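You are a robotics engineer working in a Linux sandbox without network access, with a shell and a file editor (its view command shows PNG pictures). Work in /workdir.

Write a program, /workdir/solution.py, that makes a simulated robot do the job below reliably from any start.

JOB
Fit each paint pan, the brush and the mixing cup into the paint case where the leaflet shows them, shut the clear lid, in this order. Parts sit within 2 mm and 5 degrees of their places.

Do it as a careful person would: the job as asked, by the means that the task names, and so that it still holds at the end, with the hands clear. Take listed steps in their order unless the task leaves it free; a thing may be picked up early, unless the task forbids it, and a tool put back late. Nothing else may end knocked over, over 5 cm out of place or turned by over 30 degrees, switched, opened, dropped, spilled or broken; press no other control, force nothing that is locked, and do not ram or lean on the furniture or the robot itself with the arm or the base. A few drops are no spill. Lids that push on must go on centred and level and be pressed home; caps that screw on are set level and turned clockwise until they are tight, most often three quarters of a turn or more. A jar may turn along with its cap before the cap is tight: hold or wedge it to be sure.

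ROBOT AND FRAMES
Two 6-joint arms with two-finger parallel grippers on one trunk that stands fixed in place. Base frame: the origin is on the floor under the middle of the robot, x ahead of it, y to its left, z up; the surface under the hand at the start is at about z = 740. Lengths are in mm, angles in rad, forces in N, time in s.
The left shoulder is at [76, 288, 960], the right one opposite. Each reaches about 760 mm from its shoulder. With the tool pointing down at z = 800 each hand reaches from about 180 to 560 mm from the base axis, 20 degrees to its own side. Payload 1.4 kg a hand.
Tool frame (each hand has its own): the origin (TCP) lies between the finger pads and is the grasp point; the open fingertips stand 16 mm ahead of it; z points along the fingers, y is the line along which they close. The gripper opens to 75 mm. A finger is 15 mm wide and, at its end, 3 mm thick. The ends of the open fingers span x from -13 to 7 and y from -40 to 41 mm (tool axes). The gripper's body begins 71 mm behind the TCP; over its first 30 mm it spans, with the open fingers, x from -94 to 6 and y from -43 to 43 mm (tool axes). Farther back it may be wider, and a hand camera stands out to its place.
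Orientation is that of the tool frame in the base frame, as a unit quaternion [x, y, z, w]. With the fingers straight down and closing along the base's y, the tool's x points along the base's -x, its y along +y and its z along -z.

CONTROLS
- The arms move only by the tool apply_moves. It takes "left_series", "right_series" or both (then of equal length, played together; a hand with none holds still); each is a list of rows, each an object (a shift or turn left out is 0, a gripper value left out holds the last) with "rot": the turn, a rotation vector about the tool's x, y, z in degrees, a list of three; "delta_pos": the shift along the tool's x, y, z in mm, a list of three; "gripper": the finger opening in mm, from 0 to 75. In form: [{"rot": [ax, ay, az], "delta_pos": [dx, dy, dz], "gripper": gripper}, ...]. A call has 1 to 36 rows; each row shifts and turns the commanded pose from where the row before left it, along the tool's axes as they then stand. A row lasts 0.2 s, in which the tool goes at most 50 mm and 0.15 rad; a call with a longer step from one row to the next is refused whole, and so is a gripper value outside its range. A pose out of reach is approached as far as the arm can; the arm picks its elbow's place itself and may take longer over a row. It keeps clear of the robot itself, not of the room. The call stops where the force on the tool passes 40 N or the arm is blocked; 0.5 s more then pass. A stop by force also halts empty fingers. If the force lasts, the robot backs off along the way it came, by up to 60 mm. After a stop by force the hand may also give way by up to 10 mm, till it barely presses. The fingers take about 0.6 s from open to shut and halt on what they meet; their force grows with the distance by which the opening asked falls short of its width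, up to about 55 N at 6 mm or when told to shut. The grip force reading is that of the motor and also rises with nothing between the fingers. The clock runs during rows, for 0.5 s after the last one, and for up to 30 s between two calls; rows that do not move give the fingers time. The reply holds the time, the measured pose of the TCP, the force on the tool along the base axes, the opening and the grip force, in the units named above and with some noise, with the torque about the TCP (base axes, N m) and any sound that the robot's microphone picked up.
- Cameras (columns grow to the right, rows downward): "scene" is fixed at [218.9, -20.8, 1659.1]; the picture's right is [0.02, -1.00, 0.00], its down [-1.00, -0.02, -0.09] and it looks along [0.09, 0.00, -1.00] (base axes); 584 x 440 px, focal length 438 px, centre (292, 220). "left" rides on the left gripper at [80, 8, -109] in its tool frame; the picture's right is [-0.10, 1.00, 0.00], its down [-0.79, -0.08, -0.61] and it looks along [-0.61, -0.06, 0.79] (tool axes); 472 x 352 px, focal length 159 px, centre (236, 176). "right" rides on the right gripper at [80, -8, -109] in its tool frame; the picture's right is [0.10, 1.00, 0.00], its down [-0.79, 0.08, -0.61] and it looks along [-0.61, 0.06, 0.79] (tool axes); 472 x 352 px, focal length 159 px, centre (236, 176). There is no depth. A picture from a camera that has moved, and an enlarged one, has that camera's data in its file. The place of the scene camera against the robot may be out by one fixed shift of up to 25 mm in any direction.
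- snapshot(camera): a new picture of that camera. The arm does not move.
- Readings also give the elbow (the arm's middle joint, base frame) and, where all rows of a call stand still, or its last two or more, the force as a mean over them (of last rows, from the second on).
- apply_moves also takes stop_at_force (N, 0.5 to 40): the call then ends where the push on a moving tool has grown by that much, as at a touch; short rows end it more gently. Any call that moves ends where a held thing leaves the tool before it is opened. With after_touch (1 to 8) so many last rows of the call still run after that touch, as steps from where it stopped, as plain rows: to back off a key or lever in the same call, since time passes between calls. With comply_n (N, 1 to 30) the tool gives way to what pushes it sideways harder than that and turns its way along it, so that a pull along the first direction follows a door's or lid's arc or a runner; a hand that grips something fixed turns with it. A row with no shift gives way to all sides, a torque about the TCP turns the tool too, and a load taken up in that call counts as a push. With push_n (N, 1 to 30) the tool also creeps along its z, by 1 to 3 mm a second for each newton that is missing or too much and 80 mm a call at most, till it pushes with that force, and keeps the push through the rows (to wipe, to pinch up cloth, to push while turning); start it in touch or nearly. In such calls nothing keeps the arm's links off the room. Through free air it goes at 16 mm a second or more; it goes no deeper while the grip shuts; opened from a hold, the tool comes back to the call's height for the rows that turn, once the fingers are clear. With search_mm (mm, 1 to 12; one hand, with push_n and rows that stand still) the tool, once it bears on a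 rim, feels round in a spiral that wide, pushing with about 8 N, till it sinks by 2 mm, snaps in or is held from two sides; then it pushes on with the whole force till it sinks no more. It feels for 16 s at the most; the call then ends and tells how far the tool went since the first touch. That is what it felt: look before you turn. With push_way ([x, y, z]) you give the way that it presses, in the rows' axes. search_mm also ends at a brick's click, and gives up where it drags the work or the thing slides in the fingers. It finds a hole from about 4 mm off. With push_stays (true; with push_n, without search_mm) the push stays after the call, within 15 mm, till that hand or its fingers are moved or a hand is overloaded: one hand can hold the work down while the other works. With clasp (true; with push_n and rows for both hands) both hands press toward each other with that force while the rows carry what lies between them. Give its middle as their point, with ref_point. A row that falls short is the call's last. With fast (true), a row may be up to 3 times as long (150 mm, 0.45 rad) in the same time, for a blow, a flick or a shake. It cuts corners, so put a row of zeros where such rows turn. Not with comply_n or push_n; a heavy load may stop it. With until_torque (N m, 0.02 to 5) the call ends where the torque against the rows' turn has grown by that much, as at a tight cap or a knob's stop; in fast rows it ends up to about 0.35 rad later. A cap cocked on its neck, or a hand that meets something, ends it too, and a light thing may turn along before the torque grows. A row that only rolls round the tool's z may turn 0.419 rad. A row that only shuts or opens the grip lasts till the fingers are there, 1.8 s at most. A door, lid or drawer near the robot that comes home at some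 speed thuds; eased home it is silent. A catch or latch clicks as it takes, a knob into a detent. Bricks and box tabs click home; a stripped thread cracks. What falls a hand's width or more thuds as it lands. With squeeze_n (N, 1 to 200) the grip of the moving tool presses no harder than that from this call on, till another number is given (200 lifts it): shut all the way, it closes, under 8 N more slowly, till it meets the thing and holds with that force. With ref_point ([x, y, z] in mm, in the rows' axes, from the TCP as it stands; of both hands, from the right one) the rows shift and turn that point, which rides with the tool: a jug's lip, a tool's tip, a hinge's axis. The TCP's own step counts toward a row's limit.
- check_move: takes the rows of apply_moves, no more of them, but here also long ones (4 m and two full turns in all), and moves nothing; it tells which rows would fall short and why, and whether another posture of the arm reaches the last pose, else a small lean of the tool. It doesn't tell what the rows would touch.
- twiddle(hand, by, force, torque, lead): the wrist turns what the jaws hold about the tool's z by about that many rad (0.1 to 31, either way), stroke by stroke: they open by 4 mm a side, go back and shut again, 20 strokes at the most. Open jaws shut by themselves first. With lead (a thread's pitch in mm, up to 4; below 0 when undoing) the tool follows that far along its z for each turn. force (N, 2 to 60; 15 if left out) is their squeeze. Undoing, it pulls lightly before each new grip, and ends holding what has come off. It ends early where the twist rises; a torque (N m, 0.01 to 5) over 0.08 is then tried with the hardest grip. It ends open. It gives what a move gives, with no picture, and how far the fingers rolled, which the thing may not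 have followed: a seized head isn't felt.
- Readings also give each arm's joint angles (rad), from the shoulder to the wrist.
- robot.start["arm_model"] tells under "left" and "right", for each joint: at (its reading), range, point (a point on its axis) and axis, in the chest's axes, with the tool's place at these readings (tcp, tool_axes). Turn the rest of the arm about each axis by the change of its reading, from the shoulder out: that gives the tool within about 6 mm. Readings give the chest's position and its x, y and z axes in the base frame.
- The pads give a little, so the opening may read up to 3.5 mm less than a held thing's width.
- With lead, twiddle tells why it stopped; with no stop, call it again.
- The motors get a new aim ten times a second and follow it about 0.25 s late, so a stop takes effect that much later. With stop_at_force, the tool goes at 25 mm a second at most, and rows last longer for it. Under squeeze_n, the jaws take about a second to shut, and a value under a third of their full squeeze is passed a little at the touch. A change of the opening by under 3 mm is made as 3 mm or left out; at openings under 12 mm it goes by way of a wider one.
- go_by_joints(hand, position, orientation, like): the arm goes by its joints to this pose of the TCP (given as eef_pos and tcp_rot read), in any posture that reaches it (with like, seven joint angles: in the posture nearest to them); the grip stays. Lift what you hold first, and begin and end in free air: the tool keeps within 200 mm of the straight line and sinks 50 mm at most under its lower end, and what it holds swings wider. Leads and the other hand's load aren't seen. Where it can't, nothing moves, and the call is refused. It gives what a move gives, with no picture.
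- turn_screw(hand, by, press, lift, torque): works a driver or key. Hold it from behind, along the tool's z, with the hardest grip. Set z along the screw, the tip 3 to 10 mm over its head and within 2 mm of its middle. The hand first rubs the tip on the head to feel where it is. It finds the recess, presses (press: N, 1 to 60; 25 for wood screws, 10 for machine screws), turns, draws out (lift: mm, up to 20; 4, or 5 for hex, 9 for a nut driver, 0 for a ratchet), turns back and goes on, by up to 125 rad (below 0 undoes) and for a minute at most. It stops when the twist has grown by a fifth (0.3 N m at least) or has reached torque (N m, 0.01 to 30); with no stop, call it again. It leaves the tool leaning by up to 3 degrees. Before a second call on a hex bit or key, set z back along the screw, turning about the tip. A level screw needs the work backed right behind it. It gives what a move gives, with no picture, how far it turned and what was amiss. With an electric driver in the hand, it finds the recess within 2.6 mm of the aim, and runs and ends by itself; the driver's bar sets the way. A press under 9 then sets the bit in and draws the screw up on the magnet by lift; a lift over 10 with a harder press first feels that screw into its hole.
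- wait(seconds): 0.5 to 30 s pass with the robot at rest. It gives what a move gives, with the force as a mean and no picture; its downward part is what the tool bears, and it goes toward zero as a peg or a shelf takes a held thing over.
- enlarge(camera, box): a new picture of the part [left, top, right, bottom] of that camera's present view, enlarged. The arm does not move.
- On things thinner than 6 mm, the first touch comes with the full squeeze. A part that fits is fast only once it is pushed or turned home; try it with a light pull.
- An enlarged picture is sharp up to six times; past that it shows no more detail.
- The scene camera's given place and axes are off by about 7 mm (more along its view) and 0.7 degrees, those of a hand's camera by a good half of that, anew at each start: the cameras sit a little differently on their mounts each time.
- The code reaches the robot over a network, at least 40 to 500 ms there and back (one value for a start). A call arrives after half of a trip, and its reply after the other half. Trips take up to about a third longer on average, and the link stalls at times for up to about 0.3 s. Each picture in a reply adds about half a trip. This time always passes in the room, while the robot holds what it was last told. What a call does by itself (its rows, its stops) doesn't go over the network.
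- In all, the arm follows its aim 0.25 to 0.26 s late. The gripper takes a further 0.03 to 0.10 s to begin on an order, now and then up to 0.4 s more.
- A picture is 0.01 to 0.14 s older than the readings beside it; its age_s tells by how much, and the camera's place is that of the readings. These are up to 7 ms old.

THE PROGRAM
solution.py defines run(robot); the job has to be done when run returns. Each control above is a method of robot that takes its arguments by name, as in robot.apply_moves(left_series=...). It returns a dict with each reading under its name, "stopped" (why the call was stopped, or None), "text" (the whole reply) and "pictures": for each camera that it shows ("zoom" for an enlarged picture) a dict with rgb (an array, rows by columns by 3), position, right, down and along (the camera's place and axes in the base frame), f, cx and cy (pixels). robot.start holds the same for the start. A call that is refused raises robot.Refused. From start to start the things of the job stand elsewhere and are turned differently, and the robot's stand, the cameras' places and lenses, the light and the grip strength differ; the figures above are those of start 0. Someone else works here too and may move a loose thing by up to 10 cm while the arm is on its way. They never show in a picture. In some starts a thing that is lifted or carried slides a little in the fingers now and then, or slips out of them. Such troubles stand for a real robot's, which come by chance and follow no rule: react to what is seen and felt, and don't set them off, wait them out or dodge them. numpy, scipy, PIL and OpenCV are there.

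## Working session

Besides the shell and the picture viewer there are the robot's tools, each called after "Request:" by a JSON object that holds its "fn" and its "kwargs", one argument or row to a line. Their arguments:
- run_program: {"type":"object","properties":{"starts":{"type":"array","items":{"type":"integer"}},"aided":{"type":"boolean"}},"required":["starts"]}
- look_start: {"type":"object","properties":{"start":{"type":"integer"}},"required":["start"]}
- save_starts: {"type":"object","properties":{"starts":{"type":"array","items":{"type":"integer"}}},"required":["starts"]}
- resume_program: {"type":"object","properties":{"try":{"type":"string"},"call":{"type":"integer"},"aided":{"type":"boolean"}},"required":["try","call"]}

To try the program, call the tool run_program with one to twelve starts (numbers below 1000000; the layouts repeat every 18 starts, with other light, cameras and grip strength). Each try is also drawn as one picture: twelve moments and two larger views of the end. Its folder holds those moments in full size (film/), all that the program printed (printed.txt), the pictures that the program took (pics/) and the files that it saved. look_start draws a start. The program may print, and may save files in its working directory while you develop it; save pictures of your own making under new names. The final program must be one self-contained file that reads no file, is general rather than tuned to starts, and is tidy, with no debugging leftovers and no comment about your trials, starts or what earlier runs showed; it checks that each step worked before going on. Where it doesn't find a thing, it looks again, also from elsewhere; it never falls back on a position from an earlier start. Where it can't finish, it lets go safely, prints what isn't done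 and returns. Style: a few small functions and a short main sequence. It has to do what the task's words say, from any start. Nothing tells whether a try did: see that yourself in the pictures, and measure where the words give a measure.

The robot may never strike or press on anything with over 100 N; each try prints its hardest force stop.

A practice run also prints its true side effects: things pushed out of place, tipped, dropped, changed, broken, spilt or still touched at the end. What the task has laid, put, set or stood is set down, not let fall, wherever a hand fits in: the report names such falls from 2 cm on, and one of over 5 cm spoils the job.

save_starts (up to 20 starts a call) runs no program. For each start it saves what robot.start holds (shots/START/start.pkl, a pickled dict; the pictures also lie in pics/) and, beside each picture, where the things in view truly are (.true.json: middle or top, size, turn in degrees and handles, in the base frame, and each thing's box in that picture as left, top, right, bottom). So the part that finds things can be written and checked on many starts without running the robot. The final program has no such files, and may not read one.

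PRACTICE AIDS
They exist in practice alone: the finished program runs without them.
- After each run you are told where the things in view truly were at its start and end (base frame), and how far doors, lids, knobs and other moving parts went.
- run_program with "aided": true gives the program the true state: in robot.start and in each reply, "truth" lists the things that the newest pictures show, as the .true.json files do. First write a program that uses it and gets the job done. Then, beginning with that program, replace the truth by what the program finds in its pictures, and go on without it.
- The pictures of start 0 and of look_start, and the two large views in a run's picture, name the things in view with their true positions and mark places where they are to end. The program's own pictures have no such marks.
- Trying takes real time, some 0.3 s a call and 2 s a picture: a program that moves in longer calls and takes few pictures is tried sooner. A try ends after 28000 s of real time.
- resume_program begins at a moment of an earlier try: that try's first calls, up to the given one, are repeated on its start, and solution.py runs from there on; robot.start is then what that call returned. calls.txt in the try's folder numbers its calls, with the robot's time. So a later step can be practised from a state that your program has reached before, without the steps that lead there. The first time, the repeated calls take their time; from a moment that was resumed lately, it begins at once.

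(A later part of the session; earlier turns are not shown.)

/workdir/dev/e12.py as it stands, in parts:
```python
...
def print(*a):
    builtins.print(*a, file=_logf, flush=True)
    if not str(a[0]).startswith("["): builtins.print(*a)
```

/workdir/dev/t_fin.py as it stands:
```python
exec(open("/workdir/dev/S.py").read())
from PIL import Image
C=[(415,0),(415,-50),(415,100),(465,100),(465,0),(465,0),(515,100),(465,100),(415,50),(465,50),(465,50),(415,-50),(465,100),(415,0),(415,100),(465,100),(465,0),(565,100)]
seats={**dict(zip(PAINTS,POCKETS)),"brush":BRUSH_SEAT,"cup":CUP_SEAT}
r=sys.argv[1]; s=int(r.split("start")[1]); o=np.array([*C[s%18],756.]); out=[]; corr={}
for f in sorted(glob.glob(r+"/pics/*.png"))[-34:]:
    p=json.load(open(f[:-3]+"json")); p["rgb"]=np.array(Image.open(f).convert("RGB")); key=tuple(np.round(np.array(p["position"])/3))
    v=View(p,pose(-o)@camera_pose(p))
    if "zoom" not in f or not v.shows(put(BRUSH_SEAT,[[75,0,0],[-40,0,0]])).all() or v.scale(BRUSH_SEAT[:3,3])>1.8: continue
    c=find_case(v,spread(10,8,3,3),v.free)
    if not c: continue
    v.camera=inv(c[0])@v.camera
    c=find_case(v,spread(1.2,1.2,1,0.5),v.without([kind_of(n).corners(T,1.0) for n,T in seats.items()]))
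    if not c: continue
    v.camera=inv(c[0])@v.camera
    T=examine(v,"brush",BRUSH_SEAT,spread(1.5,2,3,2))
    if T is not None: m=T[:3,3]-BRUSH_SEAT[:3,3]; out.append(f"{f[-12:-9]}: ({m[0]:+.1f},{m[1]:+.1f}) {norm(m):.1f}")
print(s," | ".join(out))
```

```bash
cd /workdir && head -20 runs/037_start107/calls.txt && wc -l runs/037_start107/calls.txt && tail -70 runs/037_start107/calls.txt | cut -c1-220
```

```text
1 1.7 s wait
2 3.0 s wait
3 3.9 s go_by_joints
4 4.2 s enlarge
5 6.5 s apply_moves
6 14.6 s apply_moves
7 16.1 s apply_moves
8 16.4 s snapshot
9 16.8 s enlarge
10 23.4 s apply_moves
11 23.7 s snapshot
12 32.2 s apply_moves
13 38.3 s apply_moves
14 38.6 s snapshot
15 39.8 s go_by_joints
16 40.1 s enlarge
17 46.6 s apply_moves
18 54.7 s apply_moves
19 54.9 s snapshot
20 55.3 s enlarge
465 runs/037_start107/calls.txt
396 976.2 s apply_moves
397 978.1 s apply_moves
398 983.7 s apply_moves
399 983.9 s enlarge
400 986.4 s apply_moves
401 987.8 s apply_moves
402 990.2 s apply_moves
403 990.4 s enlarge
404 992.1 s apply_moves
405 997.7 s apply_moves
406 997.9 s snapshot
407 998.4 s enlarge
408 999.0 s enlarge
409 999.4 s enlarge
410 999.9 s enlarge
411 1000.4 s enlarge
412 1000.8 s enlarge
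413 1001.3 s enlarge
414 1001.8 s enlarge
415 1002.2 s enlarge
416 1003.0 s enlarge
417 1003.4 s enlarge
418 1009.6 s apply_moves
419 1009.9 s snapshot
420 1010.3 s enlarge
421 1010.8 s enlarge
422 1011.2 s enlarge
423 1016.5 s apply_moves
424 1016.7 s snapshot
425 1017.2 s enlarge
426 1019.5 s apply_moves
427 1027.5 s apply_moves
428 1030.9 s apply_moves
429 1037.5 s apply_moves
430 1037.8 s snapshot
431 1046.0 s apply_moves
432 1054.0 s apply_moves
433 1057.9 s apply_moves
434 1059.3 s apply_moves
435 1067.5 s apply_moves
436 1070.3 s apply_moves
437 1070.6 s snapshot
438 1071.1 s enlarge
439 1074.3 s apply_moves
440 1081.5 s apply_moves
441 1084.0 s apply_moves
442 1085.8 s apply_moves
443 1087.8 s apply_moves
444 1090.1 s apply_moves
445 1091.1 s go_by_joints
446 1093.0 s apply_moves
447 1095.3 s apply_moves
448 1097.1 s apply_moves
449 1098.7 s apply_moves
450 1100.7 s apply_moves
451 1102.9 s apply_moves
452 1105.5 s apply_moves
453 1108.3 s apply_moves
454 1111.2 s apply_moves
455 1114.6 s apply_moves
456 1118.2 s apply_moves
457 1122.4 s apply_moves
458 1126.7 s apply_moves
459 1131.3 s apply_moves
460 1134.0 s apply_moves
461 1135.6 s apply_moves
462 1138.5 s apply_moves
463 1138.7 s snapshot
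464 1139.2 s enlarge
465 1145.7 s apply_moves
```

View /workdir/runs/037_start107/film.png

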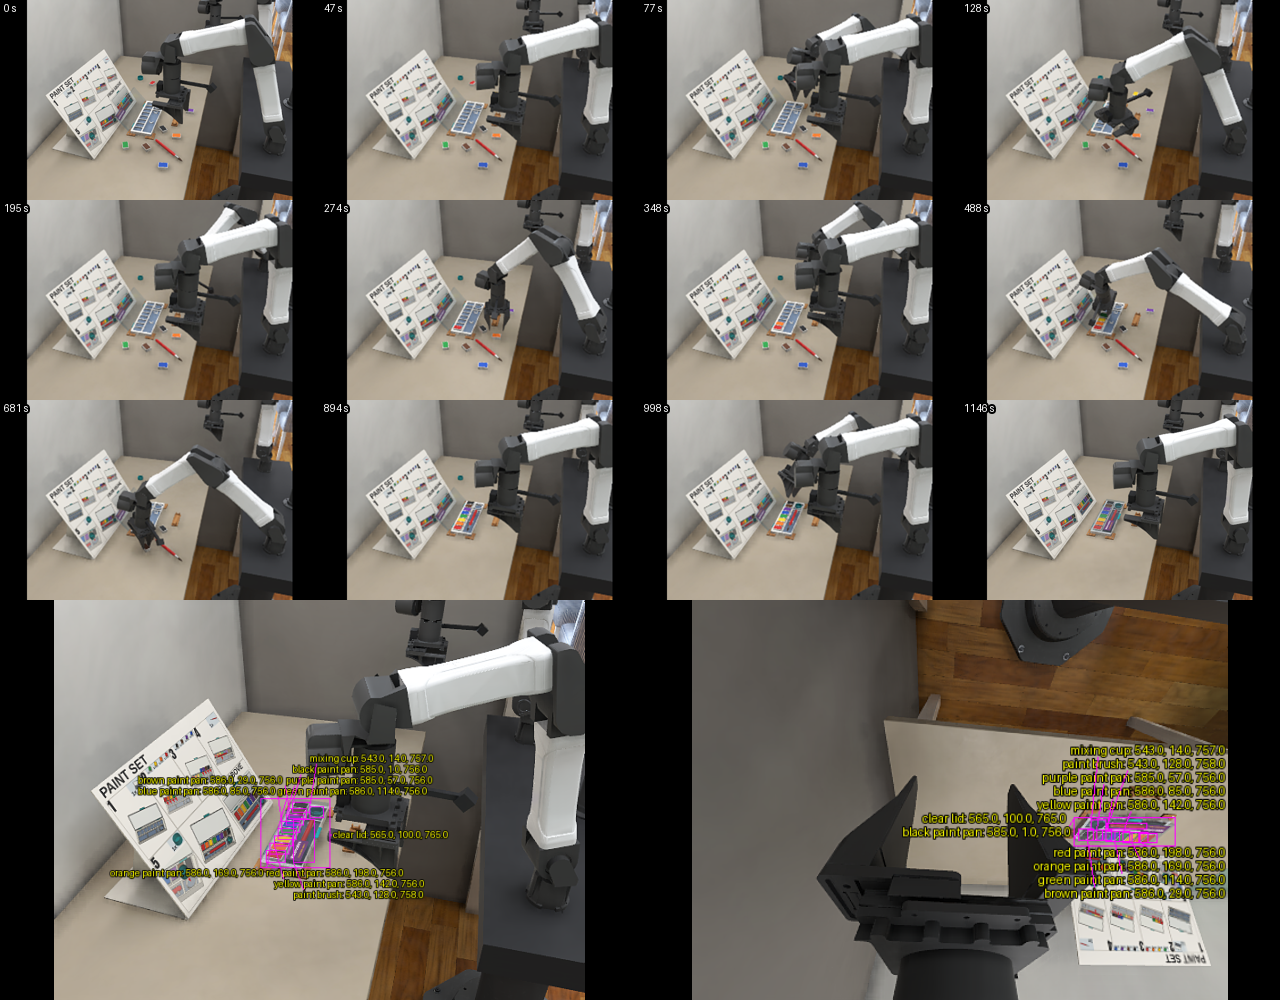

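```bash
cd /workdir && cat src/7_job.py src/8_lid.py
```

```text
# ---------------------------------------------------------------- planning a move

class Move(NamedTuple):
    """A part's way from one pose to another."""
    name: str
    arm: Arm
    grip: Grip
    opening: float
    source: np.ndarray
    target: np.ndarray


def above(kind, T):
    return pose(Z * max(CARRY - T[2, 3] - kind.low[2], 18)) @ T


def tipped(grip, seat, back, height, rise=4.2):
    """The part with its leading corner this far back from its place and above it, and the next corners higher by rise."""
    corner = np.array(grip.corner)
    turn = rot(cross(Z, rise / 2 * corner / (corner ** 2 + 1)))
    return pose(seat[:3, 3] + corner - turn @ corner - back * corner / 6 + height * Z, turn @ seat[:3, :3])


def holds(bench, name, T, seated=False, room=None):
    """For each arm and grip, the cheapest free way to have the fingers round the part: (cost, pose, opening, joints)."""
    kind, room, found = kind_of(name), room or bench.room([name]), {}
    for grip, lean, k in itertools.product(kind.grips, LEANS, range(kind.turns)):
        P, grip = T @ pose(R=rot(Z * 2 * np.pi * k / kind.turns)), grip._replace(lean=lean)
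        path = [tipped(grip, P, 0, 5.5, 1), tipped(grip, P, 0, 5.5)] if seated else [P, pose(15 * Z) @ P]
        path = [part @ grip.tool for part in path + [above(kind, path[int(seated)])]]
        for arm in bench.arms:
            if not all(arm.easy(arm.chain.solve(pose(arm.origin) @ G), 0.5) for G in path[::2]):
                continue
            gap, opening = max((min(min(room.hand_gap(G, grip.width + play) for G in path), play / 2), grip.width + play)
                               for play in ((8,) if seated else (8, 12, 16)))
            joints = [arm.joints(G) for G in path[::2]] if gap > 1.5 else [None]
            if all(q is not None for q in joints):
                cost = 15 / gap + abs(lean) / 15 + seated * max(0, lean - 20) / 6 + arm.strain(joints[1]) + 0.7 * arm.parked
                hold = [cost + max(0, grip.tip[2] - 8), P, opening, joints[1]]
                found[arm, grip] = min(found.get((arm, grip), hold), hold, key=lambda hold: hold[0])
    return found


def best_of(found):
    return {key: hold for key, hold in found.items() if hold[0] < min(other[0] for other in found.values()) + 3}


def pair(name, here, there):
    """The cheapest move with one grip that suits both ends, or None."""
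    cost = lambda key: here[key][0] + there[key][0] + 0.2 * norm(here[key][3] - there[key][3])
    key = min((key for key in here if key in there), key=cost, default=None)
    return key and Move(name, *key, here[key][2], here[key][1], there[key][1])


def roomy(room, kind, T, margin):
    """Whether a part lying at this pose would be well on the table and have this much room round it."""
    body = grid(*(np.linspace(a, b, 5) for a, b in zip(kind.low[:2], kind.high[:2])), [kind.low[2] + 3])
    return room.beside(put(T, body)) > margin and kind.corners(T)[:, 0].min() > TOP[0][0] + 30


def detour(bench, name, here):
    """A move to a free spot on the table from which the part can go to its seat, or None."""
    kind, room = kind_of(name), bench.room([name], LID_OPEN)
    onward = best_of(holds(bench, name, bench.seats[name], True, room))
    spots = [lying(kind, p, yaw * DEG) for p in grid(range(-180, 41, 30), range(-240, 241, 30), [0]) for yaw in (0, 45, 90, 135)]
    spots = [T for T in spots if roomy(room, kind, T, 22)]
    for T in sorted(spots, key=lambda T: norm(T[:2, 3] - [-60, 0]) + 0.5 * norm(T[:2, 3] - bench.parts[name][:2, 3]))[:80:2]:
        move = pair(name, here, holds(bench, name, T))
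        if move and pair(name, holds(bench, name, T, room=room), onward):
            return move
    return None


# ---------------------------------------------------------------- picking and placing

def sight_loose(bench, move, guess):
    """The pose of the part that is to be picked, by a close look, or None if it is gone or the plan no longer suits."""
    name, kind = move.name, kind_of(move.name)
    doubt = spread(4, 3, 8 if on_case(guess) else 2, 5)
    T = examine(close_view(bench, move.arm, name, guess), name, guess, doubt, afresh=guess is move.source)
    if T is None:
        if norm(bench.parts[name][:3, 3] - move.source[:3, 3]) < 5:
            bench.forget(name)
        return None
    T = level(T, kind.high[2] / 2)
    bench.parts[name], bench.sharpness[name] = pose(Z * max(0, TABLE - kind.low[2] - T[2, 3])) @ T, np.inf
    room, change = bench.room([name]), twist(inv(move.source) @ T)
    gap = min(room.hand_gap(pose(rise * Z) @ bench.parts[name] @ move.grip.tool, move.opening) for rise in (0, 15))
    return T if gap > 0.5 and norm(change[:2]) < 10 and abs(change[5]) < 12 * DEG else None


def pick(bench, move):
    """Takes the part, unless it turns out to lie otherwise than planned; returns whether it did."""
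    name, arm, kind, grip = move.name, move.arm, kind_of(move.name), move.grip.tool
    arm.grip(move.opening)
    bench.hover(arm, above(kind, move.source) @ grip)
    seen = sight_loose(bench, move, move.source)
    for _ in range(3):
        if seen is not None:
            arm.lower(seen @ grip)
            arm.steady()
            seen = sight_loose(bench, move, seen)
        if seen is None:
            arm.follow([above(kind, move.source) @ grip], 6)
            return False
        miss = (arm.tool() - seen @ grip)[:3, 3]
        if norm(miss[:2]) < 3 and abs(miss[2]) < 1.6:
            break
    if abs(arm.grip(0, kind.squeeze) - move.grip.width + 1) > 4:
        raise Trouble(f"the grip missed the {name} part")
    offset = (inv(arm.tool()) @ seen @ grip)[:3, 3] * [1, 0, 1]
    bench.held = (name, pose(offset) @ inv(grip))
    del bench.parts[name]
    arm.follow([pose(6 * Z) @ seen @ grip, above(kind, seen) @ grip], 6)
    return True


def sight_held(bench, arm, lowered=False):
    """Measures afresh where the hand is and how the part sits in it; returns the part's pose.

    A lowered part is half hidden: it is taken to be as far from the camera as before, or wholly unmoved in the fingers."""
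    name, inside = bench.held
    view, doubt = close_view(bench, arm, name, arm.tool() @ inside), spread(2, 2, 4, 3)
    guess = arm.tool() @ inside
    if lowered:
        ray = (inv(guess) @ view.camera)[:3, 3]
        doubt[:3, :3] -= 3.98 * np.outer(ray, ray) / (ray @ ray)
    T = examine(view, name, guess, doubt)
    if arm.opening < EMPTY or T is None and not lowered:
        raise Trouble(f"the {name} part does not show in the hand")
    T = guess if T is None else T
    bench.held = (name, inv(arm.tool()) @ T)
    return T


def release(bench, move):
    arm, inside = move.arm, bench.held[1]
    T = arm.tool() @ inside
    bench.held, bench.sharpness[move.name] = None, 0
    bench.parts[move.name] = pose([*T[:2, 3], move.target[2, 3]], rot(Z * heading(T)))
    arm.relax()
    arm.grip(move.grip.width + 8)
    arm.follow([pose(10 * Z) @ arm.tool(), above(kind_of(move.name), T) @ inv(inside)], 5)


def slide_in(arm, move, inside, dip, vigour):
    """Dips the part's leading corner into its seat, pushes it to one wall and then the other, lets it down and levels it."""
    tool = lambda *how: tipped(move.grip, move.target, *how) @ inv(inside)
    toward = np.sign(move.grip.corner[:2])
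    dip -= arm.flex(toward * (2.5, 0))[1]
    arm.lower(tool(1, dip))
    dip -= max(0, (arm.tool() - tool(1, dip))[2, 3])
    deeper = dip - max(0, arm.flex(toward * (0, 1.5))[1])
    for how, push in (((1, dip), (11, 0)), ((1, deeper), (8, 12)), ((1, -3), (8, 8)), ((0, -3, 1), (2, 2))):
        arm.travel([(arm.aim(tool(*how)) + arm.flex(vigour * toward * push)[0], 3)], start=arm.goal)


def settled(name, miss):
    """Whether a held part that is this far off its seat is down in it; the deeper it is, the surer the walls hold it."""
    return miss[2] < 5.2 and norm(miss[:2]) < (1.2 if name == "brush" else min(4.5, 12.2 - 2 * miss[2]))


def insert(bench, move):
    """Lets go of the part once it is seen to be in its seat; dips deeper where it slid past, and pushes harder where it stuck."""
    arm, seat, dip, vigour = move.arm, move.target, 4.0, 1.0
    for repeat in range(6):
        bench.go(arm, arm.aim(above(kind_of(move.name), tipped(move.grip, seat, 1, 0)) @ inv(bench.held[1])))
        if not bench.calibrate(arm, arm.picture()) and repeat:
            raise Trouble("the case does not show where it stood")
        sight_held(bench, arm)
        slide_in(arm, move, bench.held[1], dip, vigour)
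        miss = sight_held(bench, arm, lowered=True)[:3, 3] - seat[:3, 3]
        if settled(move.name, miss):
            return release(bench, move)
        if max(miss * np.sign(move.grip.corner)) > 2:
            dip = max(2.5, dip - 0.8)
        else:
            dip, vigour = 4.0, min(1.6, vigour + 0.3)
        arm.follow([pose(20 * Z) @ arm.tool()], 5)
    raise Trouble(f"the {move.name} part would not go in")


def set_down(bench, move):
    """Lays the part back where it was, or on its spot on the table if that is still free."""
    arm, kind = move.arm, kind_of(move.name)
    bench.hover(arm, above(kind, move.target) @ move.grip.tool)
    if move.target is not move.source and not roomy(bench.room(), kind, move.target, 12):
        raise Trouble("another part lies in the way")
    arm.lower(pose(-3 * Z) @ move.target @ inv(bench.held[1]), learn=0)
    release(bench, move)


def in_seat(bench, arm, name, leeway):
    """Whether the hand's camera shows the part in its seat; notes where it shows, or forgets a pose that was only guessed.

    No wall holds the brush lengthwise, so it has the closest limit."""
    seat, (shift, turn) = bench.seats[name], {"brush": (1.2, 4), "cup": (1.6, 5)}.get(name, (1.6, 4))
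    T = examine(close_view(bench, arm, name, seat), name, seat, spread(1.5, 2, 3, 2))
    if T is None:
        if bench.sharpness[name] == 0:
            bench.forget(name)
        return False
    miss = twist(inv(seat) @ T) / leeway
    seated = norm(miss[:2]) < shift and abs(miss[2]) < 2.2 and norm(miss[3:]) < turn * DEG
    bench.parts[name], bench.sharpness[name] = seat if seated else level(T, kind_of(name).high[2] / 2), np.inf
    return seated


def check_seat(bench, name, leeway=1.0):
    """Notes the part as done if it shows in its seat, from where the hand is or else in one of two looks from above."""
    arm = min(bench.arms, key=lambda arm: arm.parked)
    around = np.r_[kind_of(name).corners(bench.seats[name], 20), CASE_EDGES[::150, 0]]
    for looks in range(3):
        if looks:
            bench.calibrate(arm, bench.look(arm, around, 170))
        if in_seat(bench, arm, name, leeway if looks else 0.75 * leeway):
            bench.done.add(name)
            return True
    return False


def let_go(bench, arm, opening):
    """Lowers what the hand holds onto what lies under it, opens and lifts the hand."""
    if bench.held:
        name, T = bench.held[0], level(arm.tool() @ bench.held[1])
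        drop = pose(-Z * bench.room().drop(kind_of(name).corners(T)))
        bench.held, bench.parts[name], bench.sharpness[name] = None, drop @ T, 0
        if arm.opening > EMPTY:
            with contextlib.suppress(Trouble):
                arm.follow([drop @ arm.tool()], 4)
    arm.grip(opening)
    arm.follow([pose(Z * np.clip(45 - arm.tool()[2, 3], 0, 36)) @ arm.tool()], 5)


def recover(bench, move):
    """After a mishap, puts back what the hand still holds, or else lets go where it is."""
    arm = move.arm
    arm.note(bench.robot.wait(seconds=1))
    if bench.held and arm.opening > EMPTY:
        with contextlib.suppress(Trouble):
            arm.follow([pose(10 * Z) @ arm.tool()], 4)
            set_down(bench, move._replace(target=move.source))
    let_go(bench, arm, move.opening)


def carry(bench, move):
    if move is None:
        raise Trouble("no way to move a part")
    try:
        if not pick(bench, move):
            return
        if on_case(move.target):
            insert(bench, move)
        else:
            set_down(bench, move)
    except Trouble:
        recover(bench, move)
        raise


# ---------------------------------------------------------------- the lid

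FORK = 36


def fork_path(down, side, lean, first, last):
    """Tool poses that swing the lid by its tab. On the way down the far finger draws it over its balance and the near one
    bears it; on the way up the near one keeps to the tab's arc, so that it never thrusts against the lid's front wall."""
    path = []
    high = [(a, 1) for a in range(130, 65, -8)] if down else [(a, -1) for a in range(114, 53, -4)]
    for angle, finger in high + [(a, -1) for a in range(50, -3, -4)]:
        slant = rot(-Y * np.interp(angle, [0, 130], [last, first]) * DEG)
        tab = put(lid_pose(angle * DEG), TAB) - finger * (FORK / 2 + 2) * slant[:, 0]
        path.append(pose(tab, slant @ downward(side * np.pi / 2, lean * DEG)) @ pose(-9 * Z))
    behind = pose(path[0][:3, 2] * -25 + 8 * rot(-Y * first * DEG)[:, 0]) @ path[0]
    path = [behind, behind @ pose(25 * Z), *path, pose(-20 * X) @ path[-1], pose(-25 * X + 30 * Z) @ path[-1]]
    return path if down else path[::-1]


def plan_swing(bench, down):
    room, plans = bench.room(["lid"]), []
    for arm, side, lean, first, last in itertools.product(bench.arms, (-1, 1), (0, -12, 12, -24, 24), (0, 12, 24, 36), (36, 50)):
        path = fork_path(down, side, lean, first, last)
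        joints = [arm.chain.solve(pose(arm.origin) @ T) for T in path]
        if all(arm.easy(q) for q in joints) and min(room.hand_gap(T, FORK) for T in path) > 0.5:
            plans.append((max(map(arm.strain, joints)) + (first + abs(lean) - last) / 15 + 0.7 * arm.parked, arm, path))
    for _, arm, path in sorted(plans, key=lambda plan: plan[0]):
        if all(arm.joints(T) is not None for T in path):
            return arm, path
    raise Trouble("no way to swing the lid")


def lid_angle(bench, arm):
    """Measures how far the lid stands open."""
    label = np.concatenate([put(lid_pose(angle), LABEL_EDGES[::10, 0]) for angle in (0, LID_OPEN)])
    for _ in range(4):
        view = bench.look(arm, np.r_[label, CASE_EDGES[::25, 0]], 220, rot(-Y * 50 * DEG) @ Z)
        angle = find_lid(view) if bench.calibrate(arm, view) else None
        if angle is not None and angle < 10 * DEG:
            view = arm.picture(np.array([-10, 50, 0]), 95)
            angle = find_lid(view) if bench.calibrate(arm, view) else None
        if angle is not None:
            bench.lid = angle
            return angle
    raise Trouble("the lid's label is not in sight")


def swing_lid(bench, down):
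    """Eases the lid down onto its catch, or opens it from there."""
    for _ in range(3):
        arm, path = plan_swing(bench, down)
        arm.grip(FORK)
        bench.go(arm, arm.aim(path[0]))
        bench.calibrate(arm, arm.picture())
        arm.follow(path, 5)
        bench.lid = CATCH if down else LID_OPEN
        if abs(bench.lid - lid_angle(bench, arm)) < (5 if down else 20) * DEG:
            return
    raise Trouble("the lid did not follow the hand")


def press_lid(bench):
    """Presses the lid's front with the fingertips, a little harder each time, until it clicks."""
    room, plans = bench.room(), []
    for arm, yaw, lean in itertools.product(bench.arms, range(-60, 61, 30), (0, 12, 24)):
        T = pose([-36, 0, 14], downward(yaw * DEG, lean * DEG)) @ pose(-16 * Z)
        joints = [arm.joints(pose(rise * Z) @ T) for rise in (25, -72)]
        if all(q is not None for q in joints) and room.hand_gap(pose(25 * Z) @ T, 0) > 10:
            plans.append((arm.strain(joints[0]) + lean / 12 + 2 * arm.parked, arm, T))
    if not plans:
        raise Trouble("no way to press the lid")
    _, arm, T = min(plans, key=lambda plan: plan[0])
    arm.grip(0, 40)
    bench.go(arm, arm.aim(pose(25 * Z) @ T))
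    for depth in range(0, 73, 6):
        arm.follow([pose(-depth * Z) @ T], 4)
        if "click" in arm.heard:
            break
    arm.follow([pose(25 * Z) @ T], 6)
    return arm


# ---------------------------------------------------------------- the job

def uncover(bench, name):
    """Moves aside what keeps the hand from the part, a neighbour or the open lid; failing that, lets the arms stretch."""
    T, loose = bench.parts[name], [other for other in bench.parts if other not in bench.done]
    for other in sorted(loose, key=lambda other: norm(bench.parts[other][:3, 3] - T[:3, 3]))[1:4]:
        if holds(bench, name, T, room=bench.room([name, other])):
            here = holds(bench, other, bench.parts[other])
            if here:
                return carry(bench, detour(bench, other, here))
    if bench.lid > 2 * CATCH and holds(bench, name, T, room=bench.room([name], CATCH)):
        return swing_lid(bench, down=True)
    if bench.arms[0].spare[2, 0] == ELBOW_STRETCHED:
        bench.forget(name)
    for arm in bench.arms:
        arm.spare[2, 0] = ELBOW_STRETCHED
    raise Trouble(f"the {name} part can't be gripped where it lies")


def clear_lid_way(bench):
    """Fetches a part that the open lid would cover, or opens the lid if there is none."""
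    for name, T in bench.parts.items():
        here = name not in bench.done and T[0, 3] > 50 and holds(bench, name, T)
        if here and not holds(bench, name, T, room=bench.room([name], LID_OPEN)):
            return carry(bench, detour(bench, name, here))
    return swing_lid(bench, down=False)


def next_step(bench, name):
    """Does one thing toward getting the part into its seat; one that may lie askew on the case goes by way of the table."""
    if name in bench.parts and norm((bench.parts[name] - bench.seats[name])[:2, 3]) < 10 and check_seat(bench, name):
        return None
    if name not in bench.parts:
        return search(bench, name)
    if bench.lid < LID_OPEN - 20 * DEG:
        return clear_lid_way(bench)
    here = holds(bench, name, bench.parts[name])
    if not here:
        return uncover(bench, name)
    there = holds(bench, name, bench.seats[name], True)
    direct = (name == "brush" or not on_case(bench.parts[name])) and pair(name, here, best_of(there))
    return carry(bench, direct or detour(bench, name, here) or pair(name, here, there))


def persist(step, finished, times, complaint):
    """Repeats a step, through a few mishaps, until its work is finished."""
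    mishaps = 0
    while not finished():
        if times == 0 or mishaps == 6:
            raise Trouble(complaint)
        times -= 1
        try:
            step()
        except Trouble as trouble:
            mishaps += 1
            print(f"Trying again: {trouble}.")


def inspect(bench, leeway=1.35):
    """Looks at every seat once more; returns whether all parts have stayed in theirs."""
    arm = min(bench.arms, key=lambda arm: arm.parked)
    bench.calibrate(arm, bench.look(arm, CASE_EDGES[::12, 0], 190))
    bench.done = {name for name in bench.seats if in_seat(bench, arm, name, leeway)}
    return all([name in bench.done or check_seat(bench, name, leeway) for name in bench.seats])


def fill_case(bench):
    for _ in range(3):
        for name in bench.seats:
            persist(lambda: next_step(bench, name), lambda: name in bench.done, 20, f"the {name} part is not in its place")
        if inspect(bench):
            return
    raise Trouble("not all parts stay in their places")


def shut_lid(bench):
    step = lambda: swing_lid(bench, down=True) if bench.lid > 3 * CATCH else lid_angle(bench, press_lid(bench))
    persist(step, lambda: bench.lid < CATCH / 3, 6, "the lid did not catch")


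def withdraw(bench):
    for arm in sorted(bench.arms, key=lambda arm: arm.parked):
        try:
            bench.park(arm)
        except Trouble as trouble:
            print(f"The {arm.side} hand stays where it is: {trouble}.")


def run(robot):
    bench = None
    try:
        bench = Bench(robot)
        survey(bench)
        fill_case(bench)
        shut_lid(bench)
        print("Done: all parts are in their places and the lid is shut.")
    except (Trouble, robot.Refused) as trouble:
        left = [name for name in PARTS if not bench or name not in bench.done]
        print(f"Gave up: {trouble}. Not done: {', '.join(left + ['lid'])}.")
    if bench:
        withdraw(bench)
```

```bash
cd /workdir && grep -n "wait" runs/037_start107/calls.txt; ls runs/037_start107/pics | grep png | tr '\n' ' '; ls runs/037_start107/film; cat src/4_arm.py
```

```text
1:1 1.7 s wait
2:2 3.0 s wait
000_left.png 000_right.png 000_scene.png 004_zoom.png 010_left.png 011_zoom.png 014_left.png 019_left.png 021_zoom.png 026_right.png 027_zoom.png 030_right.png 036_right.png 039_right.png 040_zoom.png 044_right.png 045_zoom.png 048_right.png 049_zoom.png 051_right.png 052_zoom.png 059_left.png 060_zoom.png 063_left.png 064_zoom.png 071_right.png 072_zoom.png 075_zoom.png 079_zoom.png 084_right.png 094_left.png 095_zoom.png 099_zoom.png 102_zoom.png 105_zoom.png 111_left.png 112_zoom.png 119_zoom.png 123_zoom.png 128_left.png 129_zoom.png 132_zoom.png 139_left.png 140_zoom.png 147_zoom.png 151_zoom.png 158_right.png 159_zoom.png 162_zoom.png 165_zoom.png 168_zoom.png 173_right.png 182_left.png 183_zoom.png 186_zoom.png 192_left.png 193_zoom.png 199_zoom.png 204_zoom.png 208_left.png 209_zoom.png 213_zoom.png 218_left.png 219_zoom.png 226_zoom.png 229_left.png 230_zoom.png 237_zoom.png 241_zoom.png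 245_left.png 246_zoom.png 250_zoom.png 256_left.png 257_zoom.png 264_zoom.png 268_zoom.png 274_left.png 275_zoom.png 278_zoom.png 282_left.png 283_zoom.png 290_zoom.png 294_zoom.png 297_left.png 298_zoom.png 301_left.png 302_zoom.png 305_zoom.png 310_left.png 318_left.png 319_zoom.png 322_zoom.png 327_left.png 328_zoom.png 334_zoom.png 338_zoom.png 343_left.png 344_zoom.png 347_zoom.png 350_zoom.png 354_left.png 355_zoom.png 362_zoom.png 366_zoom.png 369_left.png 370_zoom.png 373_left.png 374_zoom.png 377_zoom.png 380_zoom.png 385_left.png 386_zoom.png 392_zoom.png 395_left.png 396_zoom.png 402_zoom.png 406_zoom.png 411_right.png 412_zoom.png 415_zoom.png 418_right.png 419_zoom.png 422_zoom.png 426_right.png 434_right.png 435_zoom.png 438_zoom.png 442_right.png 443_zoom.png 449_zoom.png 453_zoom.png 457_right.png 458_zoom.png 459_zoom.png 460_zoom.png 461_zoom.png 462_zoom.png 463_zoom.png 464_zoom.png 465_zoom.png 466_zoom.png 467_zoom.png 468_zoom.png 470_right.png 471_zoom.png 472_zoom.png 473_zoom.png 475_right.png 476_zoom.png 481_left.png 489_left.png 490_zoom.png 516_left.png 517_zoom.png 00_0s.png
01_47s.png
02_77s.png
03_128s.png
04_195s.png
05_274s.png
06_348s.png
07_488s.png
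08_681s.png
09_894s.png
10_998s.png
11_1146s.png


# ---------------------------------------------------------------- an arm

ELBOW_BENT, ELBOW_STRETCHED = 0.55, 0.3
FRICTION = np.array([0.35, 1.1, 0.6, 0.6, 0.6, 0.5]) * DEG


def hand_bodies(opening):
    """The fingers, the gripper's body and its motor as convex bodies in the tool frame."""
    fingers = [np.r_[grid([-8, 7.5], [s * (opening / 2 + 1.5), s * (opening / 2 + 4.5)], [16.5]),
                     grid([-90, 8], [s * (opening / 2 + 1.5), s * (opening / 2 + 23)], [-63])] for s in (-1, 1)]
    return fingers + [grid([-108, 8], [-62, 62], [-95, -60]), grid([-75, -10], [-32, 32], [-120, -95])]


@functools.cache
def hand_points(opening):
    """Points on the fingers, the body, the wrist and the camera in the tool frame, and the extra room each needs."""
    rows, half = [], max(43, opening / 2 + 24)
    for z in (16, 12, 6, 0, -7, -14, -24, -34, -44, -54):
        back, thick = np.interp(z, [-54, -44, -34, 16], [-97, -72, -57, -7]), np.interp(z, [-63, -24, -4, 16], [22, 12, 6.5, 3.5])
        faces = np.outer([-1, 1], [opening / 2, opening / 2 + thick]).ravel()
        rows.append(grid(np.linspace(back, 6.5, 3 - int(back / 14)), faces, [z]))
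    rows += [grid(np.linspace(-105, 7, 8), np.linspace(-half, half, 6), [-62, -95]),
             grid([70, 88, 105], [-24, 0, 24], [-140, -105]), grid([10, 30, 50], [-12, 12], [-120])]
    rows += [ring(np.array([-44, 0, z]), 32 if z > -200 else 50, 1, 10)[:, 0] for z in range(-115, -290, -25)]
    points = np.concatenate(rows)
    return points, np.clip(-0.06 * points[:, 2], 0, 5)


def camera_pose(picture):
    axes = np.column_stack([picture["right"], picture["down"], picture["along"]])
    return pose(picture["position"], Rotation.from_matrix(axes).as_matrix())


class Arm:
    """One arm, with a running estimate of how its true pose differs from its readings."""
    BASE, OFFSET, SAG, PLAY, MOUNT, LOCAL = (slice(0, 4), slice(4, 10), slice(10, 14), slice(14, 17),
                                             slice(17, 20), slice(20, 26))
    DOUBT = np.r_[8, 8, 3, np.r_[1, 1, 1.5, 1.5, 2.5, 2.5, 2.5, 0.7, 0.7, 2, 3, [0.15] * 3, [0.5] * 3, [0.12] * 6] * DEG]

    def __init__(self, robot, side, origin):
        self.robot, self.side, self.origin = robot, side, np.array(origin, float)
        self.sign, self.parked, self.visited = 1 if side == "left" else -1, False, []
        self.chain = Chain(robot.start["arm_model"][side], robot.start["chest position"])
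        self.fix, self.doubt = np.zeros(26), np.diag(self.DOUBT ** 2)
        self.spare = np.array([[0.1, -0.1], [0.1, -0.1], [ELBOW_BENT, -0.1], [0.1, -0.1], [0.1, -0.1], [0.1, -0.1]])
        self.note(robot.start)
        self.mount = inv(self.read) @ camera_pose(robot.start["pictures"][side])
        self.note(robot.wait(seconds=0.5))
        self.command, self.goal, self.looked_from, self.way = self.read, self.q, self.q, np.ones(6)
        self.lag = {way: way * FRICTION for way in (-1, 1)}

    def note(self, reply):
        value = lambda name: reply[f"{self.side}_{name}"]
        self.read = pose(value("eef_pos"), Rotation.from_quat(value("tcp_rot")).as_matrix())
        self.opening, self.reply = value("opening"), reply
        q = np.array(value("joint angles"))[Chain.JOINTS]
        J, T = self.chain.jacobian(q), self.chain.forward(q)
        miss = np.r_[self.read[:3, 3] - T[:3, 3], rotvec(self.read[:3, :3] @ T[:3, :3].T)]
        weight = np.array([4e-5] * 3 + [1] * 3)
        self.q = q + np.linalg.solve((J.T * weight) @ J + np.eye(6), (J.T * weight) @ miss)

    def nearness(self, q):
        return np.exp(-(norm(q - self.looked_from) / 0.3) ** 2)

    def tool(self, q=None, fix=None, way=None):
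        """The true pose of the tool at these joint readings."""
        q, fix, way = (own if given is None else given for given, own in ((q, self.q), (fix, self.fix), (way, self.way)))
        links = self.chain.links(q)
        weight_at = put(links[-1], self.chain.wrist - 50 * Z)
        true = q + fix[self.OFFSET] + fix[self.LOCAL] * self.nearness(q)
        true[:3] += fix[self.PLAY] * way[:3]
        true[1:5] += fix[self.SAG] * [(L[:3, :3] @ a) @ cross(Z, weight_at - put(L, p)) / 300 for L, a, p
                                      in zip(links[1:5], self.chain.axis[1:5], self.chain.point[1:5])]
        return pose(fix[:3], rot(Z * fix[3])) @ pose(-self.origin) @ self.chain.forward(true)

    def camera(self, fix=None):
        return self.tool(fix=fix) @ self.mount @ pose(R=rot((self.fix if fix is None else fix)[self.MOUNT]))

    def joints(self, T, way=None, spare=1.0):
        """Joint readings at which the tool truly has this pose, or None if that is out of easy reach."""
        asked = pose(self.origin) @ T
        q = self.chain.solve(asked)
        q = self.chain.solve(pose([-25, 0, 0]) @ asked) if q is None else q
        for _ in range(3):
            if q is not None:
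                q = self.chain.solve(self.chain.forward(q) @ inv(self.tool(q, way=way)) @ T)
        return q if self.easy(q, spare) else None

    def easy(self, q, spare=1.0):
        low, high = (self.chain.range + spare * self.spare).T
        return q is not None and (low < q).all() and (q < high).all()

    def strain(self, q):
        """Grows as the joints near the ends of their ranges."""
        low, high = (self.chain.range + self.spare).T
        return 3 * np.exp(-np.minimum(q - low, high - q) / 0.3).sum()

    def bearing(self, point):
        return np.arctan2(*(point + self.origin - self.chain.point[0])[1::-1])

    def line(self, a, b):
        """Joint angles on the way from a to b, along which the tool's height changes evenly if it can."""
        shares = np.linspace(0, 1, int(abs(b - a).max() / 0.035) + 2)[1:]
        heights = np.interp(shares, [0, 1], [self.chain.forward(q)[2, 3] for q in (a, b)])
        plain, level = [a + (b - a) * s for s in shares], []
        for q, height in zip(plain, heights):
            T = self.chain.forward(q)
            level.append(self.chain.solve(pose(Z * (height - T[2, 3])) @ T))
            if not self.easy(level[-1], 0.6):
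                return plain
        return level

    def send(self, aims, extra=(), **options):
        """Commands these joint angles one after the other."""
        rows, self.heard = [], ""
        for aim in aims:
            T = self.chain.forward(aim)
            step, self.command = twist(inv(self.command) @ T), T
            n = int(max(norm(step[:3]) / 45, norm(step[3:]) / 0.14)) + 1
            rows += [{"delta_pos": (step[:3] @ rot(step[3:] * k / n) / n).tolist(), "rot": (step[3:] / n / DEG).tolist()}
                     for k in range(n)]
        rows += extra
        for first in range(0, len(rows), 36):
            try:
                self.note(self.robot.apply_moves(**{f"{self.side}_series": rows[first:first + 36]}, **options))
                self.heard, why = self.heard + self.reply["text"], self.reply["stopped"]
            except self.robot.Refused as refusal:
                why = str(refusal)
            if why:
                self.resume()
                raise Trouble(f"the {self.side} arm was stopped: {why}")

    def resume(self):
        """Commands the pose that is read, so that the commanded pose is known: at the start and after a stop."""
        self.command, like = self.read, np.insert(self.q, 2, 0).tolist()
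        try:
            self.note(self.robot.go_by_joints(hand=self.side, position=self.read[:3, 3].tolist(), like=like,
                                              orientation=Rotation.from_matrix(self.read[:3, :3]).as_quat().tolist()))
        except self.robot.Refused:
            pass

    def lead(self, way):
        return ((1 + way) * self.lag[1] + (1 - way) * self.lag[-1]) / 2

    def travel(self, legs, learn=0.0, start=None):
        """Goes along legs of (joint angles, mm a row), leading each joint by the lag that its friction gives it."""
        q, aims, slid = self.q if start is None else start, [], np.zeros(6)
        for goal, pace in legs:
            way = np.where(abs(goal - q) > 0.1 * DEG, np.sign(goal - q), self.way)
            motion = self.chain.jacobian(q) @ (goal - q)
            n = int(max(norm(motion[:3]), 250 * norm(motion[3:]), 150 * abs(goal - q).max()) / pace) + 1
            aims += [q + (goal - q) * k / n + self.lead(way) for k in range(int((way == self.way).all()), n + 1)]
            slid = slid * (way == self.way) + abs(goal - q)
            q, self.goal, self.way = goal, goal, way
        self.send(aims, [{}])
        for way in (-1, 1):
            taught = learn * (self.way == way) * (slid > 0.5 * DEG)
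            self.lag[way] += taught * np.clip(q - self.q, -DEG, DEG)

    def aim(self, T, way=None):
        q = self.joints(T, way, 0.4)
        if q is None:
            raise Trouble("a pose is out of reach")
        return q

    def follow(self, poses, pace):
        self.travel([(self.aim(T), pace) for T in poses])

    def lower(self, T, learn=0.4):
        """Comes down to a pose with a run-up for every joint, which makes the stop repeatable."""
        run = self.aim(T) - self.aim(pose(12 * Z) @ T)
        moves = abs(run) > 0.25 * DEG
        way = np.where(moves, np.sign(run), 1.0)
        low = self.aim(T, way)
        back = low - way * np.maximum(abs(run), 0.8 * DEG)
        self.travel([(back, 10), (np.where(moves, back, low), 2.5), (low, 2.5)], learn)

    def steady(self):
        """Draws the command back to within the joints' friction, so that they creep no further."""
        self.send([self.chain.solve(self.command) - 0.6 * self.way * FRICTION])

    def flex(self, shift):
        """The turn of the soft wrist that would shift the tool sideways, and so pushes lightly; and the rise it brings."""
        J = self.chain.jacobian(self.q)
        turn = np.r_[0, 0, 0, np.linalg.solve(J[:2, 3:5], shift[:2]), 0]
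        return turn, J[2] @ turn

    def relax(self):
        """Takes the push off the joints little by little, all but a slight one downward from the shoulder."""
        self.send(np.linspace(self.goal + self.lead(self.way), self.q + self.lead(np.eye(6)[1]), 7)[1:])

    def grip(self, opening, squeeze=10):
        if abs(opening - self.opening) > 1.5:
            self.send([], [{"gripper": float(opening)}, {}], squeeze_n=squeeze)
        return self.opening

    def picture(self, at=None, half=80.0):
        """A view from the hand, enlarged so that it shows half mm to each side of a point if one is given."""
        if at is None:
            picture = self.robot.snapshot(camera=self.side)["pictures"][self.side]
        else:
            whole = self.robot.start["pictures"][self.side]
            size, P = np.array(whole["rgb"].shape[1::-1]), put(inv(self.camera()), at)
            reach = size * np.clip(whole["f"] * half / max(P[2], 1) / size[0], 1 / 12, 1 / 2)
            middle = np.clip(whole["f"] * P[:2] / max(P[2], 1) + [whole["cx"], whole["cy"]], reach, size - reach)
            picture = self.robot.enlarge(camera=self.side, box=np.r_[middle - reach, middle + reach].tolist())["pictures"]["zoom"]
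        view = View(picture, self.camera())
        view.free = view.without([put(self.tool(), body) for body in hand_bodies(self.opening)])
        return view

    def calibrate(self, view, covered=()):
        """Corrects the estimate, and the view's pose, by the case if the view shows it."""
        free, fade = view.without(covered), np.ones(26)
        if view.shows(CASE_EDGES[:, 0], free).sum() < 60:
            return False
        fade[self.LOCAL] = self.nearness(self.q)
        self.fix, self.looked_from = self.fix * fade, self.q
        self.doubt = self.doubt * np.outer(fade, fade) + np.diag((1 - fade ** 2) * self.DOUBT ** 2)
        H = self.sensitivity()
        doubt = H @ self.doubt @ H.T + spread(0.5, 0.5, 0.1, 0.1)
        found = find_case(view, doubt, free)
        if found is None:
            return False
        view.camera, before = inv(found[0]) @ view.camera, self.fix
        for _ in range(3):
            H = self.sensitivity()
            gain = self.doubt @ H.T @ np.linalg.inv(H @ self.doubt @ H.T + found[1] + spread(0.15, 0.15, 0.03, 0.03))
            self.fix = before + gain @ (twist(view.camera @ inv(self.camera())) + H @ (self.fix - before))
        self.doubt = self.doubt - gain @ H @ self.doubt
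        return True

    def sensitivity(self):
        back = inv(self.camera())
        return np.array([twist(self.camera(self.fix + 1e-4 * d) @ back) for d in np.eye(26)]).T * 1e4

    def measure_fingers(self, views):
        """Sets the camera's place on the hand by the open fingertips, if they stand out in these views from different poses."""
        tips = np.array([[6.0, s * (self.opening / 2 + 1.8), 15.5] for s in (-1, 1)])
        light, view = np.max([v.rgb.max(2) for v in views], 0), views[0]
        mount = self.mount @ pose(R=rot(self.fix[self.MOUNT]))
        dark = cv2.morphologyEx((light < 0.55 * np.median(light[:40]) + 15).astype("u1"), cv2.MORPH_OPEN, np.ones((3, 3)))
        rays, middle = [], dark.shape[1] // 2
        for first, half in ((0, dark[:, :middle]), (middle, dark[:, middle:])):
            labels = cv2.connectedComponents(half)[1]
            rows, columns = np.nonzero(labels == np.argmax(np.bincount(labels[half > 0], minlength=1)))
            apex = np.array([first + columns[rows <= rows.min() + 2].mean(), rows.min()])
            around = sample(light, apex + np.r_[grid(range(-12, 13, 3), [-4, -8], [0]), grid([-15, 15], [0, 3], [0])][None, :, :2])
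            if around.min() < 1.5 * sample(light, apex + [[[0, 6]]]).max():
                return False
            rays.append(mount[:3, :3] @ np.r_[(apex - view.centre) / view.f, 1])
        depths = np.linalg.lstsq(np.column_stack([-rays[0], rays[1]]), tips[1] - tips[0], rcond=None)[0]
        place = np.mean(tips - depths[:, None] * rays, 0)
        if norm(place - self.mount[:3, 3]) > 30 or norm(np.diff(tips - depths[:, None] * rays, axis=0)) > 3:
            return False
        self.mount[:3, 3] = place
        return True
```

```bash
cd /workdir && sed -e 's/\[-34:\]/[-70:]/' -e 's/>1.8: continue/>6: continue/' dev/t_fin.py > dev/t_fin2.py && timeout 550 python dev/t_fin2.py runs/036_start90; cat mk.sh; cat dev/e12.py
```

```text
90 
#!/bin/sh
cd /workdir && cat src/[0-9]_*.py dev/hook.py $@ > solution.py && python -c "import ast;ast.parse(open('solution.py').read())" && wc -l solution.py
STATE["steps"] = True
import builtins
_logf = open("log.txt", "w")
def print(*a):
    builtins.print(*a, file=_logf, flush=True)
    if not str(a[0]).startswith("["): builtins.print(*a)
```

```bash
cd /workdir && cp solution.py final_ef58.py && cat > solution.py <<'EOF'
def run(robot):
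    print(robot.start["text"])
    reply = robot.snapshot(camera="left")
    print([t for t in reply.get("truth", []) if "lid" in str(t) or "brush" in str(t)])
EOF
tail -45 runs/036_start90/calls.txt | tr '\n' ';'; ls runs/036_start90/pics | grep png | tail -40 | tr '\n' ' '
```

```text
407 929.1 s apply_moves;408 931.5 s apply_moves;409 931.6 s enlarge;410 932.9 s apply_moves;411 937.8 s apply_moves;412 937.9 s snapshot;413 938.0 s enlarge;414 938.3 s enlarge;415 938.5 s enlarge;416 938.7 s enlarge;417 938.9 s enlarge;418 939.1 s enlarge;419 939.3 s enlarge;420 939.5 s enlarge;421 939.7 s enlarge;422 940.1 s enlarge;423 944.4 s apply_moves;424 952.3 s apply_moves;425 958.1 s apply_moves;426 958.2 s snapshot;427 966.2 s apply_moves;428 974.0 s apply_moves;429 976.6 s apply_moves;430 978.2 s apply_moves;431 986.3 s apply_moves;432 990.0 s apply_moves;433 990.1 s snapshot;434 990.3 s enlarge;435 993.5 s apply_moves;436 998.9 s apply_moves;437 1001.3 s apply_moves;438 1002.7 s apply_moves;439 1004.5 s apply_moves;440 1006.3 s apply_moves;441 1008.3 s apply_moves;442 1010.6 s apply_moves;443 1012.0 s apply_moves;444 1016.4 s apply_moves;445 1016.5 s snapshot;446 1016.7 s enlarge;447 1021.6 s apply_moves;448 1021.7 s snapshot;449 1021.9 s enlarge;450 1029.9 s apply_moves;451 1035.3 s apply_moves;381_right.png 382_zoom.png 388_zoom.png 392_zoom.png 397_right.png 398_zoom.png 401_zoom.png 405_right.png 412_right.png 413_zoom.png 416_zoom.png 422_right.png 423_zoom.png 429_zoom.png 433_zoom.png 437_right.png 438_zoom.png 441_zoom.png 447_right.png 448_zoom.png 454_zoom.png 458_zoom.png 461_right.png 462_zoom.png 463_zoom.png 464_zoom.png 465_zoom.png 466_zoom.png 467_zoom.png 468_zoom.png 469_zoom.png 470_zoom.png 471_zoom.png 476_right.png 483_right.png 484_zoom.png 496_right.png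 497_zoom.png 499_right.png 500_zoom.png 
```

Request:
{"fn": "resume_program", "kwargs": {
  "try": "037_start107",
  "call": 444,
  "aided": true
}}

```text
start 107: the program ran to its end; ended at 1091 s after 1 calls; force stops 1, the hardest at 40 N; side effects: paint lid is still touched; picture: runs/038_start107/film.png
truly, at the start (base frame, mm): red paint pan middle [633.0, -203.0, 747.0], turned 163.0 degrees; orange paint pan middle [415.0, 197.0, 747.0], turned -80.0 degrees; yellow paint pan middle [486.0, -123.0, 747.0], turned 175.0 degrees; green paint pan middle [602.0, 303.0, 747.0], turned 25.0 degrees; blue paint pan middle [429.0, 371.0, 747.0], turned 100.0 degrees; purple paint pan middle [389.0, 3.0, 747.0], turned -86.0 degrees; brown paint pan middle [518.0, 291.0, 747.0], turned 49.0 degrees; black paint pan middle [481.0, 165.0, 747.0], turned 45.0 degrees; paint brush middle [428.0, 283.0, 746.0], turned -35.0 degrees; mixing cup middle [718.0, -247.0, 748.0], turned 65.0 degrees; clear lid middle [651.0, 100.0, 787.0], turned to 130.0 degrees (shut 0.0, open 130.0); paint case middle [565.0, 100.0, 749.0], turned -90.0 degrees; leaflet middle [774.0, 185.0, 873.0], turned -94.0 degrees
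truly, at the end (base frame, mm): red paint pan middle [586.0, 198.0, 756.0], turned -90.0 degrees; orange paint pan middle [586.0, 170.0, 756.0], turned 90.0 degrees; yellow paint pan middle [586.0, 142.0, 756.0], turned 90.0 degrees; green paint pan middle [586.0, 114.0, 756.0], turned -90.0 degrees; blue paint pan middle [586.0, 86.0, 756.0], turned -90.0 degrees; purple paint pan middle [585.0, 58.0, 756.0], turned -90.0 degrees; brown paint pan middle [586.0, 30.0, 756.0], turned 90.0 degrees; black paint pan middle [585.0, 2.0, 756.0], turned 90.0 degrees; paint brush middle [543.0, 128.0, 758.0], turned -90.0 degrees; mixing cup middle [543.0, 14.0, 757.0], turned 85.0 degrees; clear lid middle [565.0, 100.0, 765.0], turned to -0.0 degrees (shut 0.0, open 130.0); paint case middle [566.0, 100.0, 749.0], turned -90.0 degrees; leaflet middle [774.0, 185.0, 873.0], turned -94.0 degrees
truly, parts that move: clear lid turns from 0 (shut) to 130 (open) degrees: 130 at the start, -0 to 130 on the way, -0 at the end
t: 1090.1
left_eef_pos: [524.5, 102.3, 786.8]
left_tcp_rot: [0.23, 0.948, -0.062, 0.213]
left_wrist_force: [-1.9, 0.7, 0.4]
left_torque: [-0.01, -0.05, 0.01]
left_opening: 0.0
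left_grip_force: 0.0
left_joint angles: [0.391, 0.838, 0.0, 1.443, 0.415, 1.517, -0.072]
left_elbow: [260.1, 217.9, 1136.9]
right_eef_pos: [303.3, -394.8, 984.4]
right_tcp_rot: [-0.01, 0.999, -0.009, 0.037]
right_wrist_force: [0.2, 0.1, 0.7]
right_torque: [0.02, -0.01, -0.02]
right_opening: 75.0
right_grip_force: 0.1
right_joint angles: [-0.319, 0.042, 0.0, 1.754, 1.267, 1.564, -0.339]
right_elbow: [90.0, -310.0, 1224.0]
left joints allow a turn about the tool's z of: [1.92, -2.094]
chest position: [-0.0, 0.1, 959.9]
chest axes: [[1.0, 0.0, 0.0], [0.0, 1.0, 0.0], [0.0, 0.0, 1.0]]
heard: click
stops so far: 1, the hardest at 40 N
stopped in row 7 (left hand): the force on the tool passed its limit at 40 N (the readings are from after the stop); the commanded pose is now the measured one
[{'name': 'paint brush', 'centre': [543.0, 128.0, 758.0], 'size': [158.0, 12.0, 12.0], 'yaw': -90.0, 'tilt': 11, 'foot_top_z': [751.0, 765.0]}, {'name': 'clear lid', 'centre': [565.0, 100.0, 765.0], 'moves': 'turns', 'axis': [0.0, 1.0, 0.0], 'pivot': [613.0, 100.0, 756.0], 'now': -0.0, 'shut_open': [0.0, 130.0]}]
```

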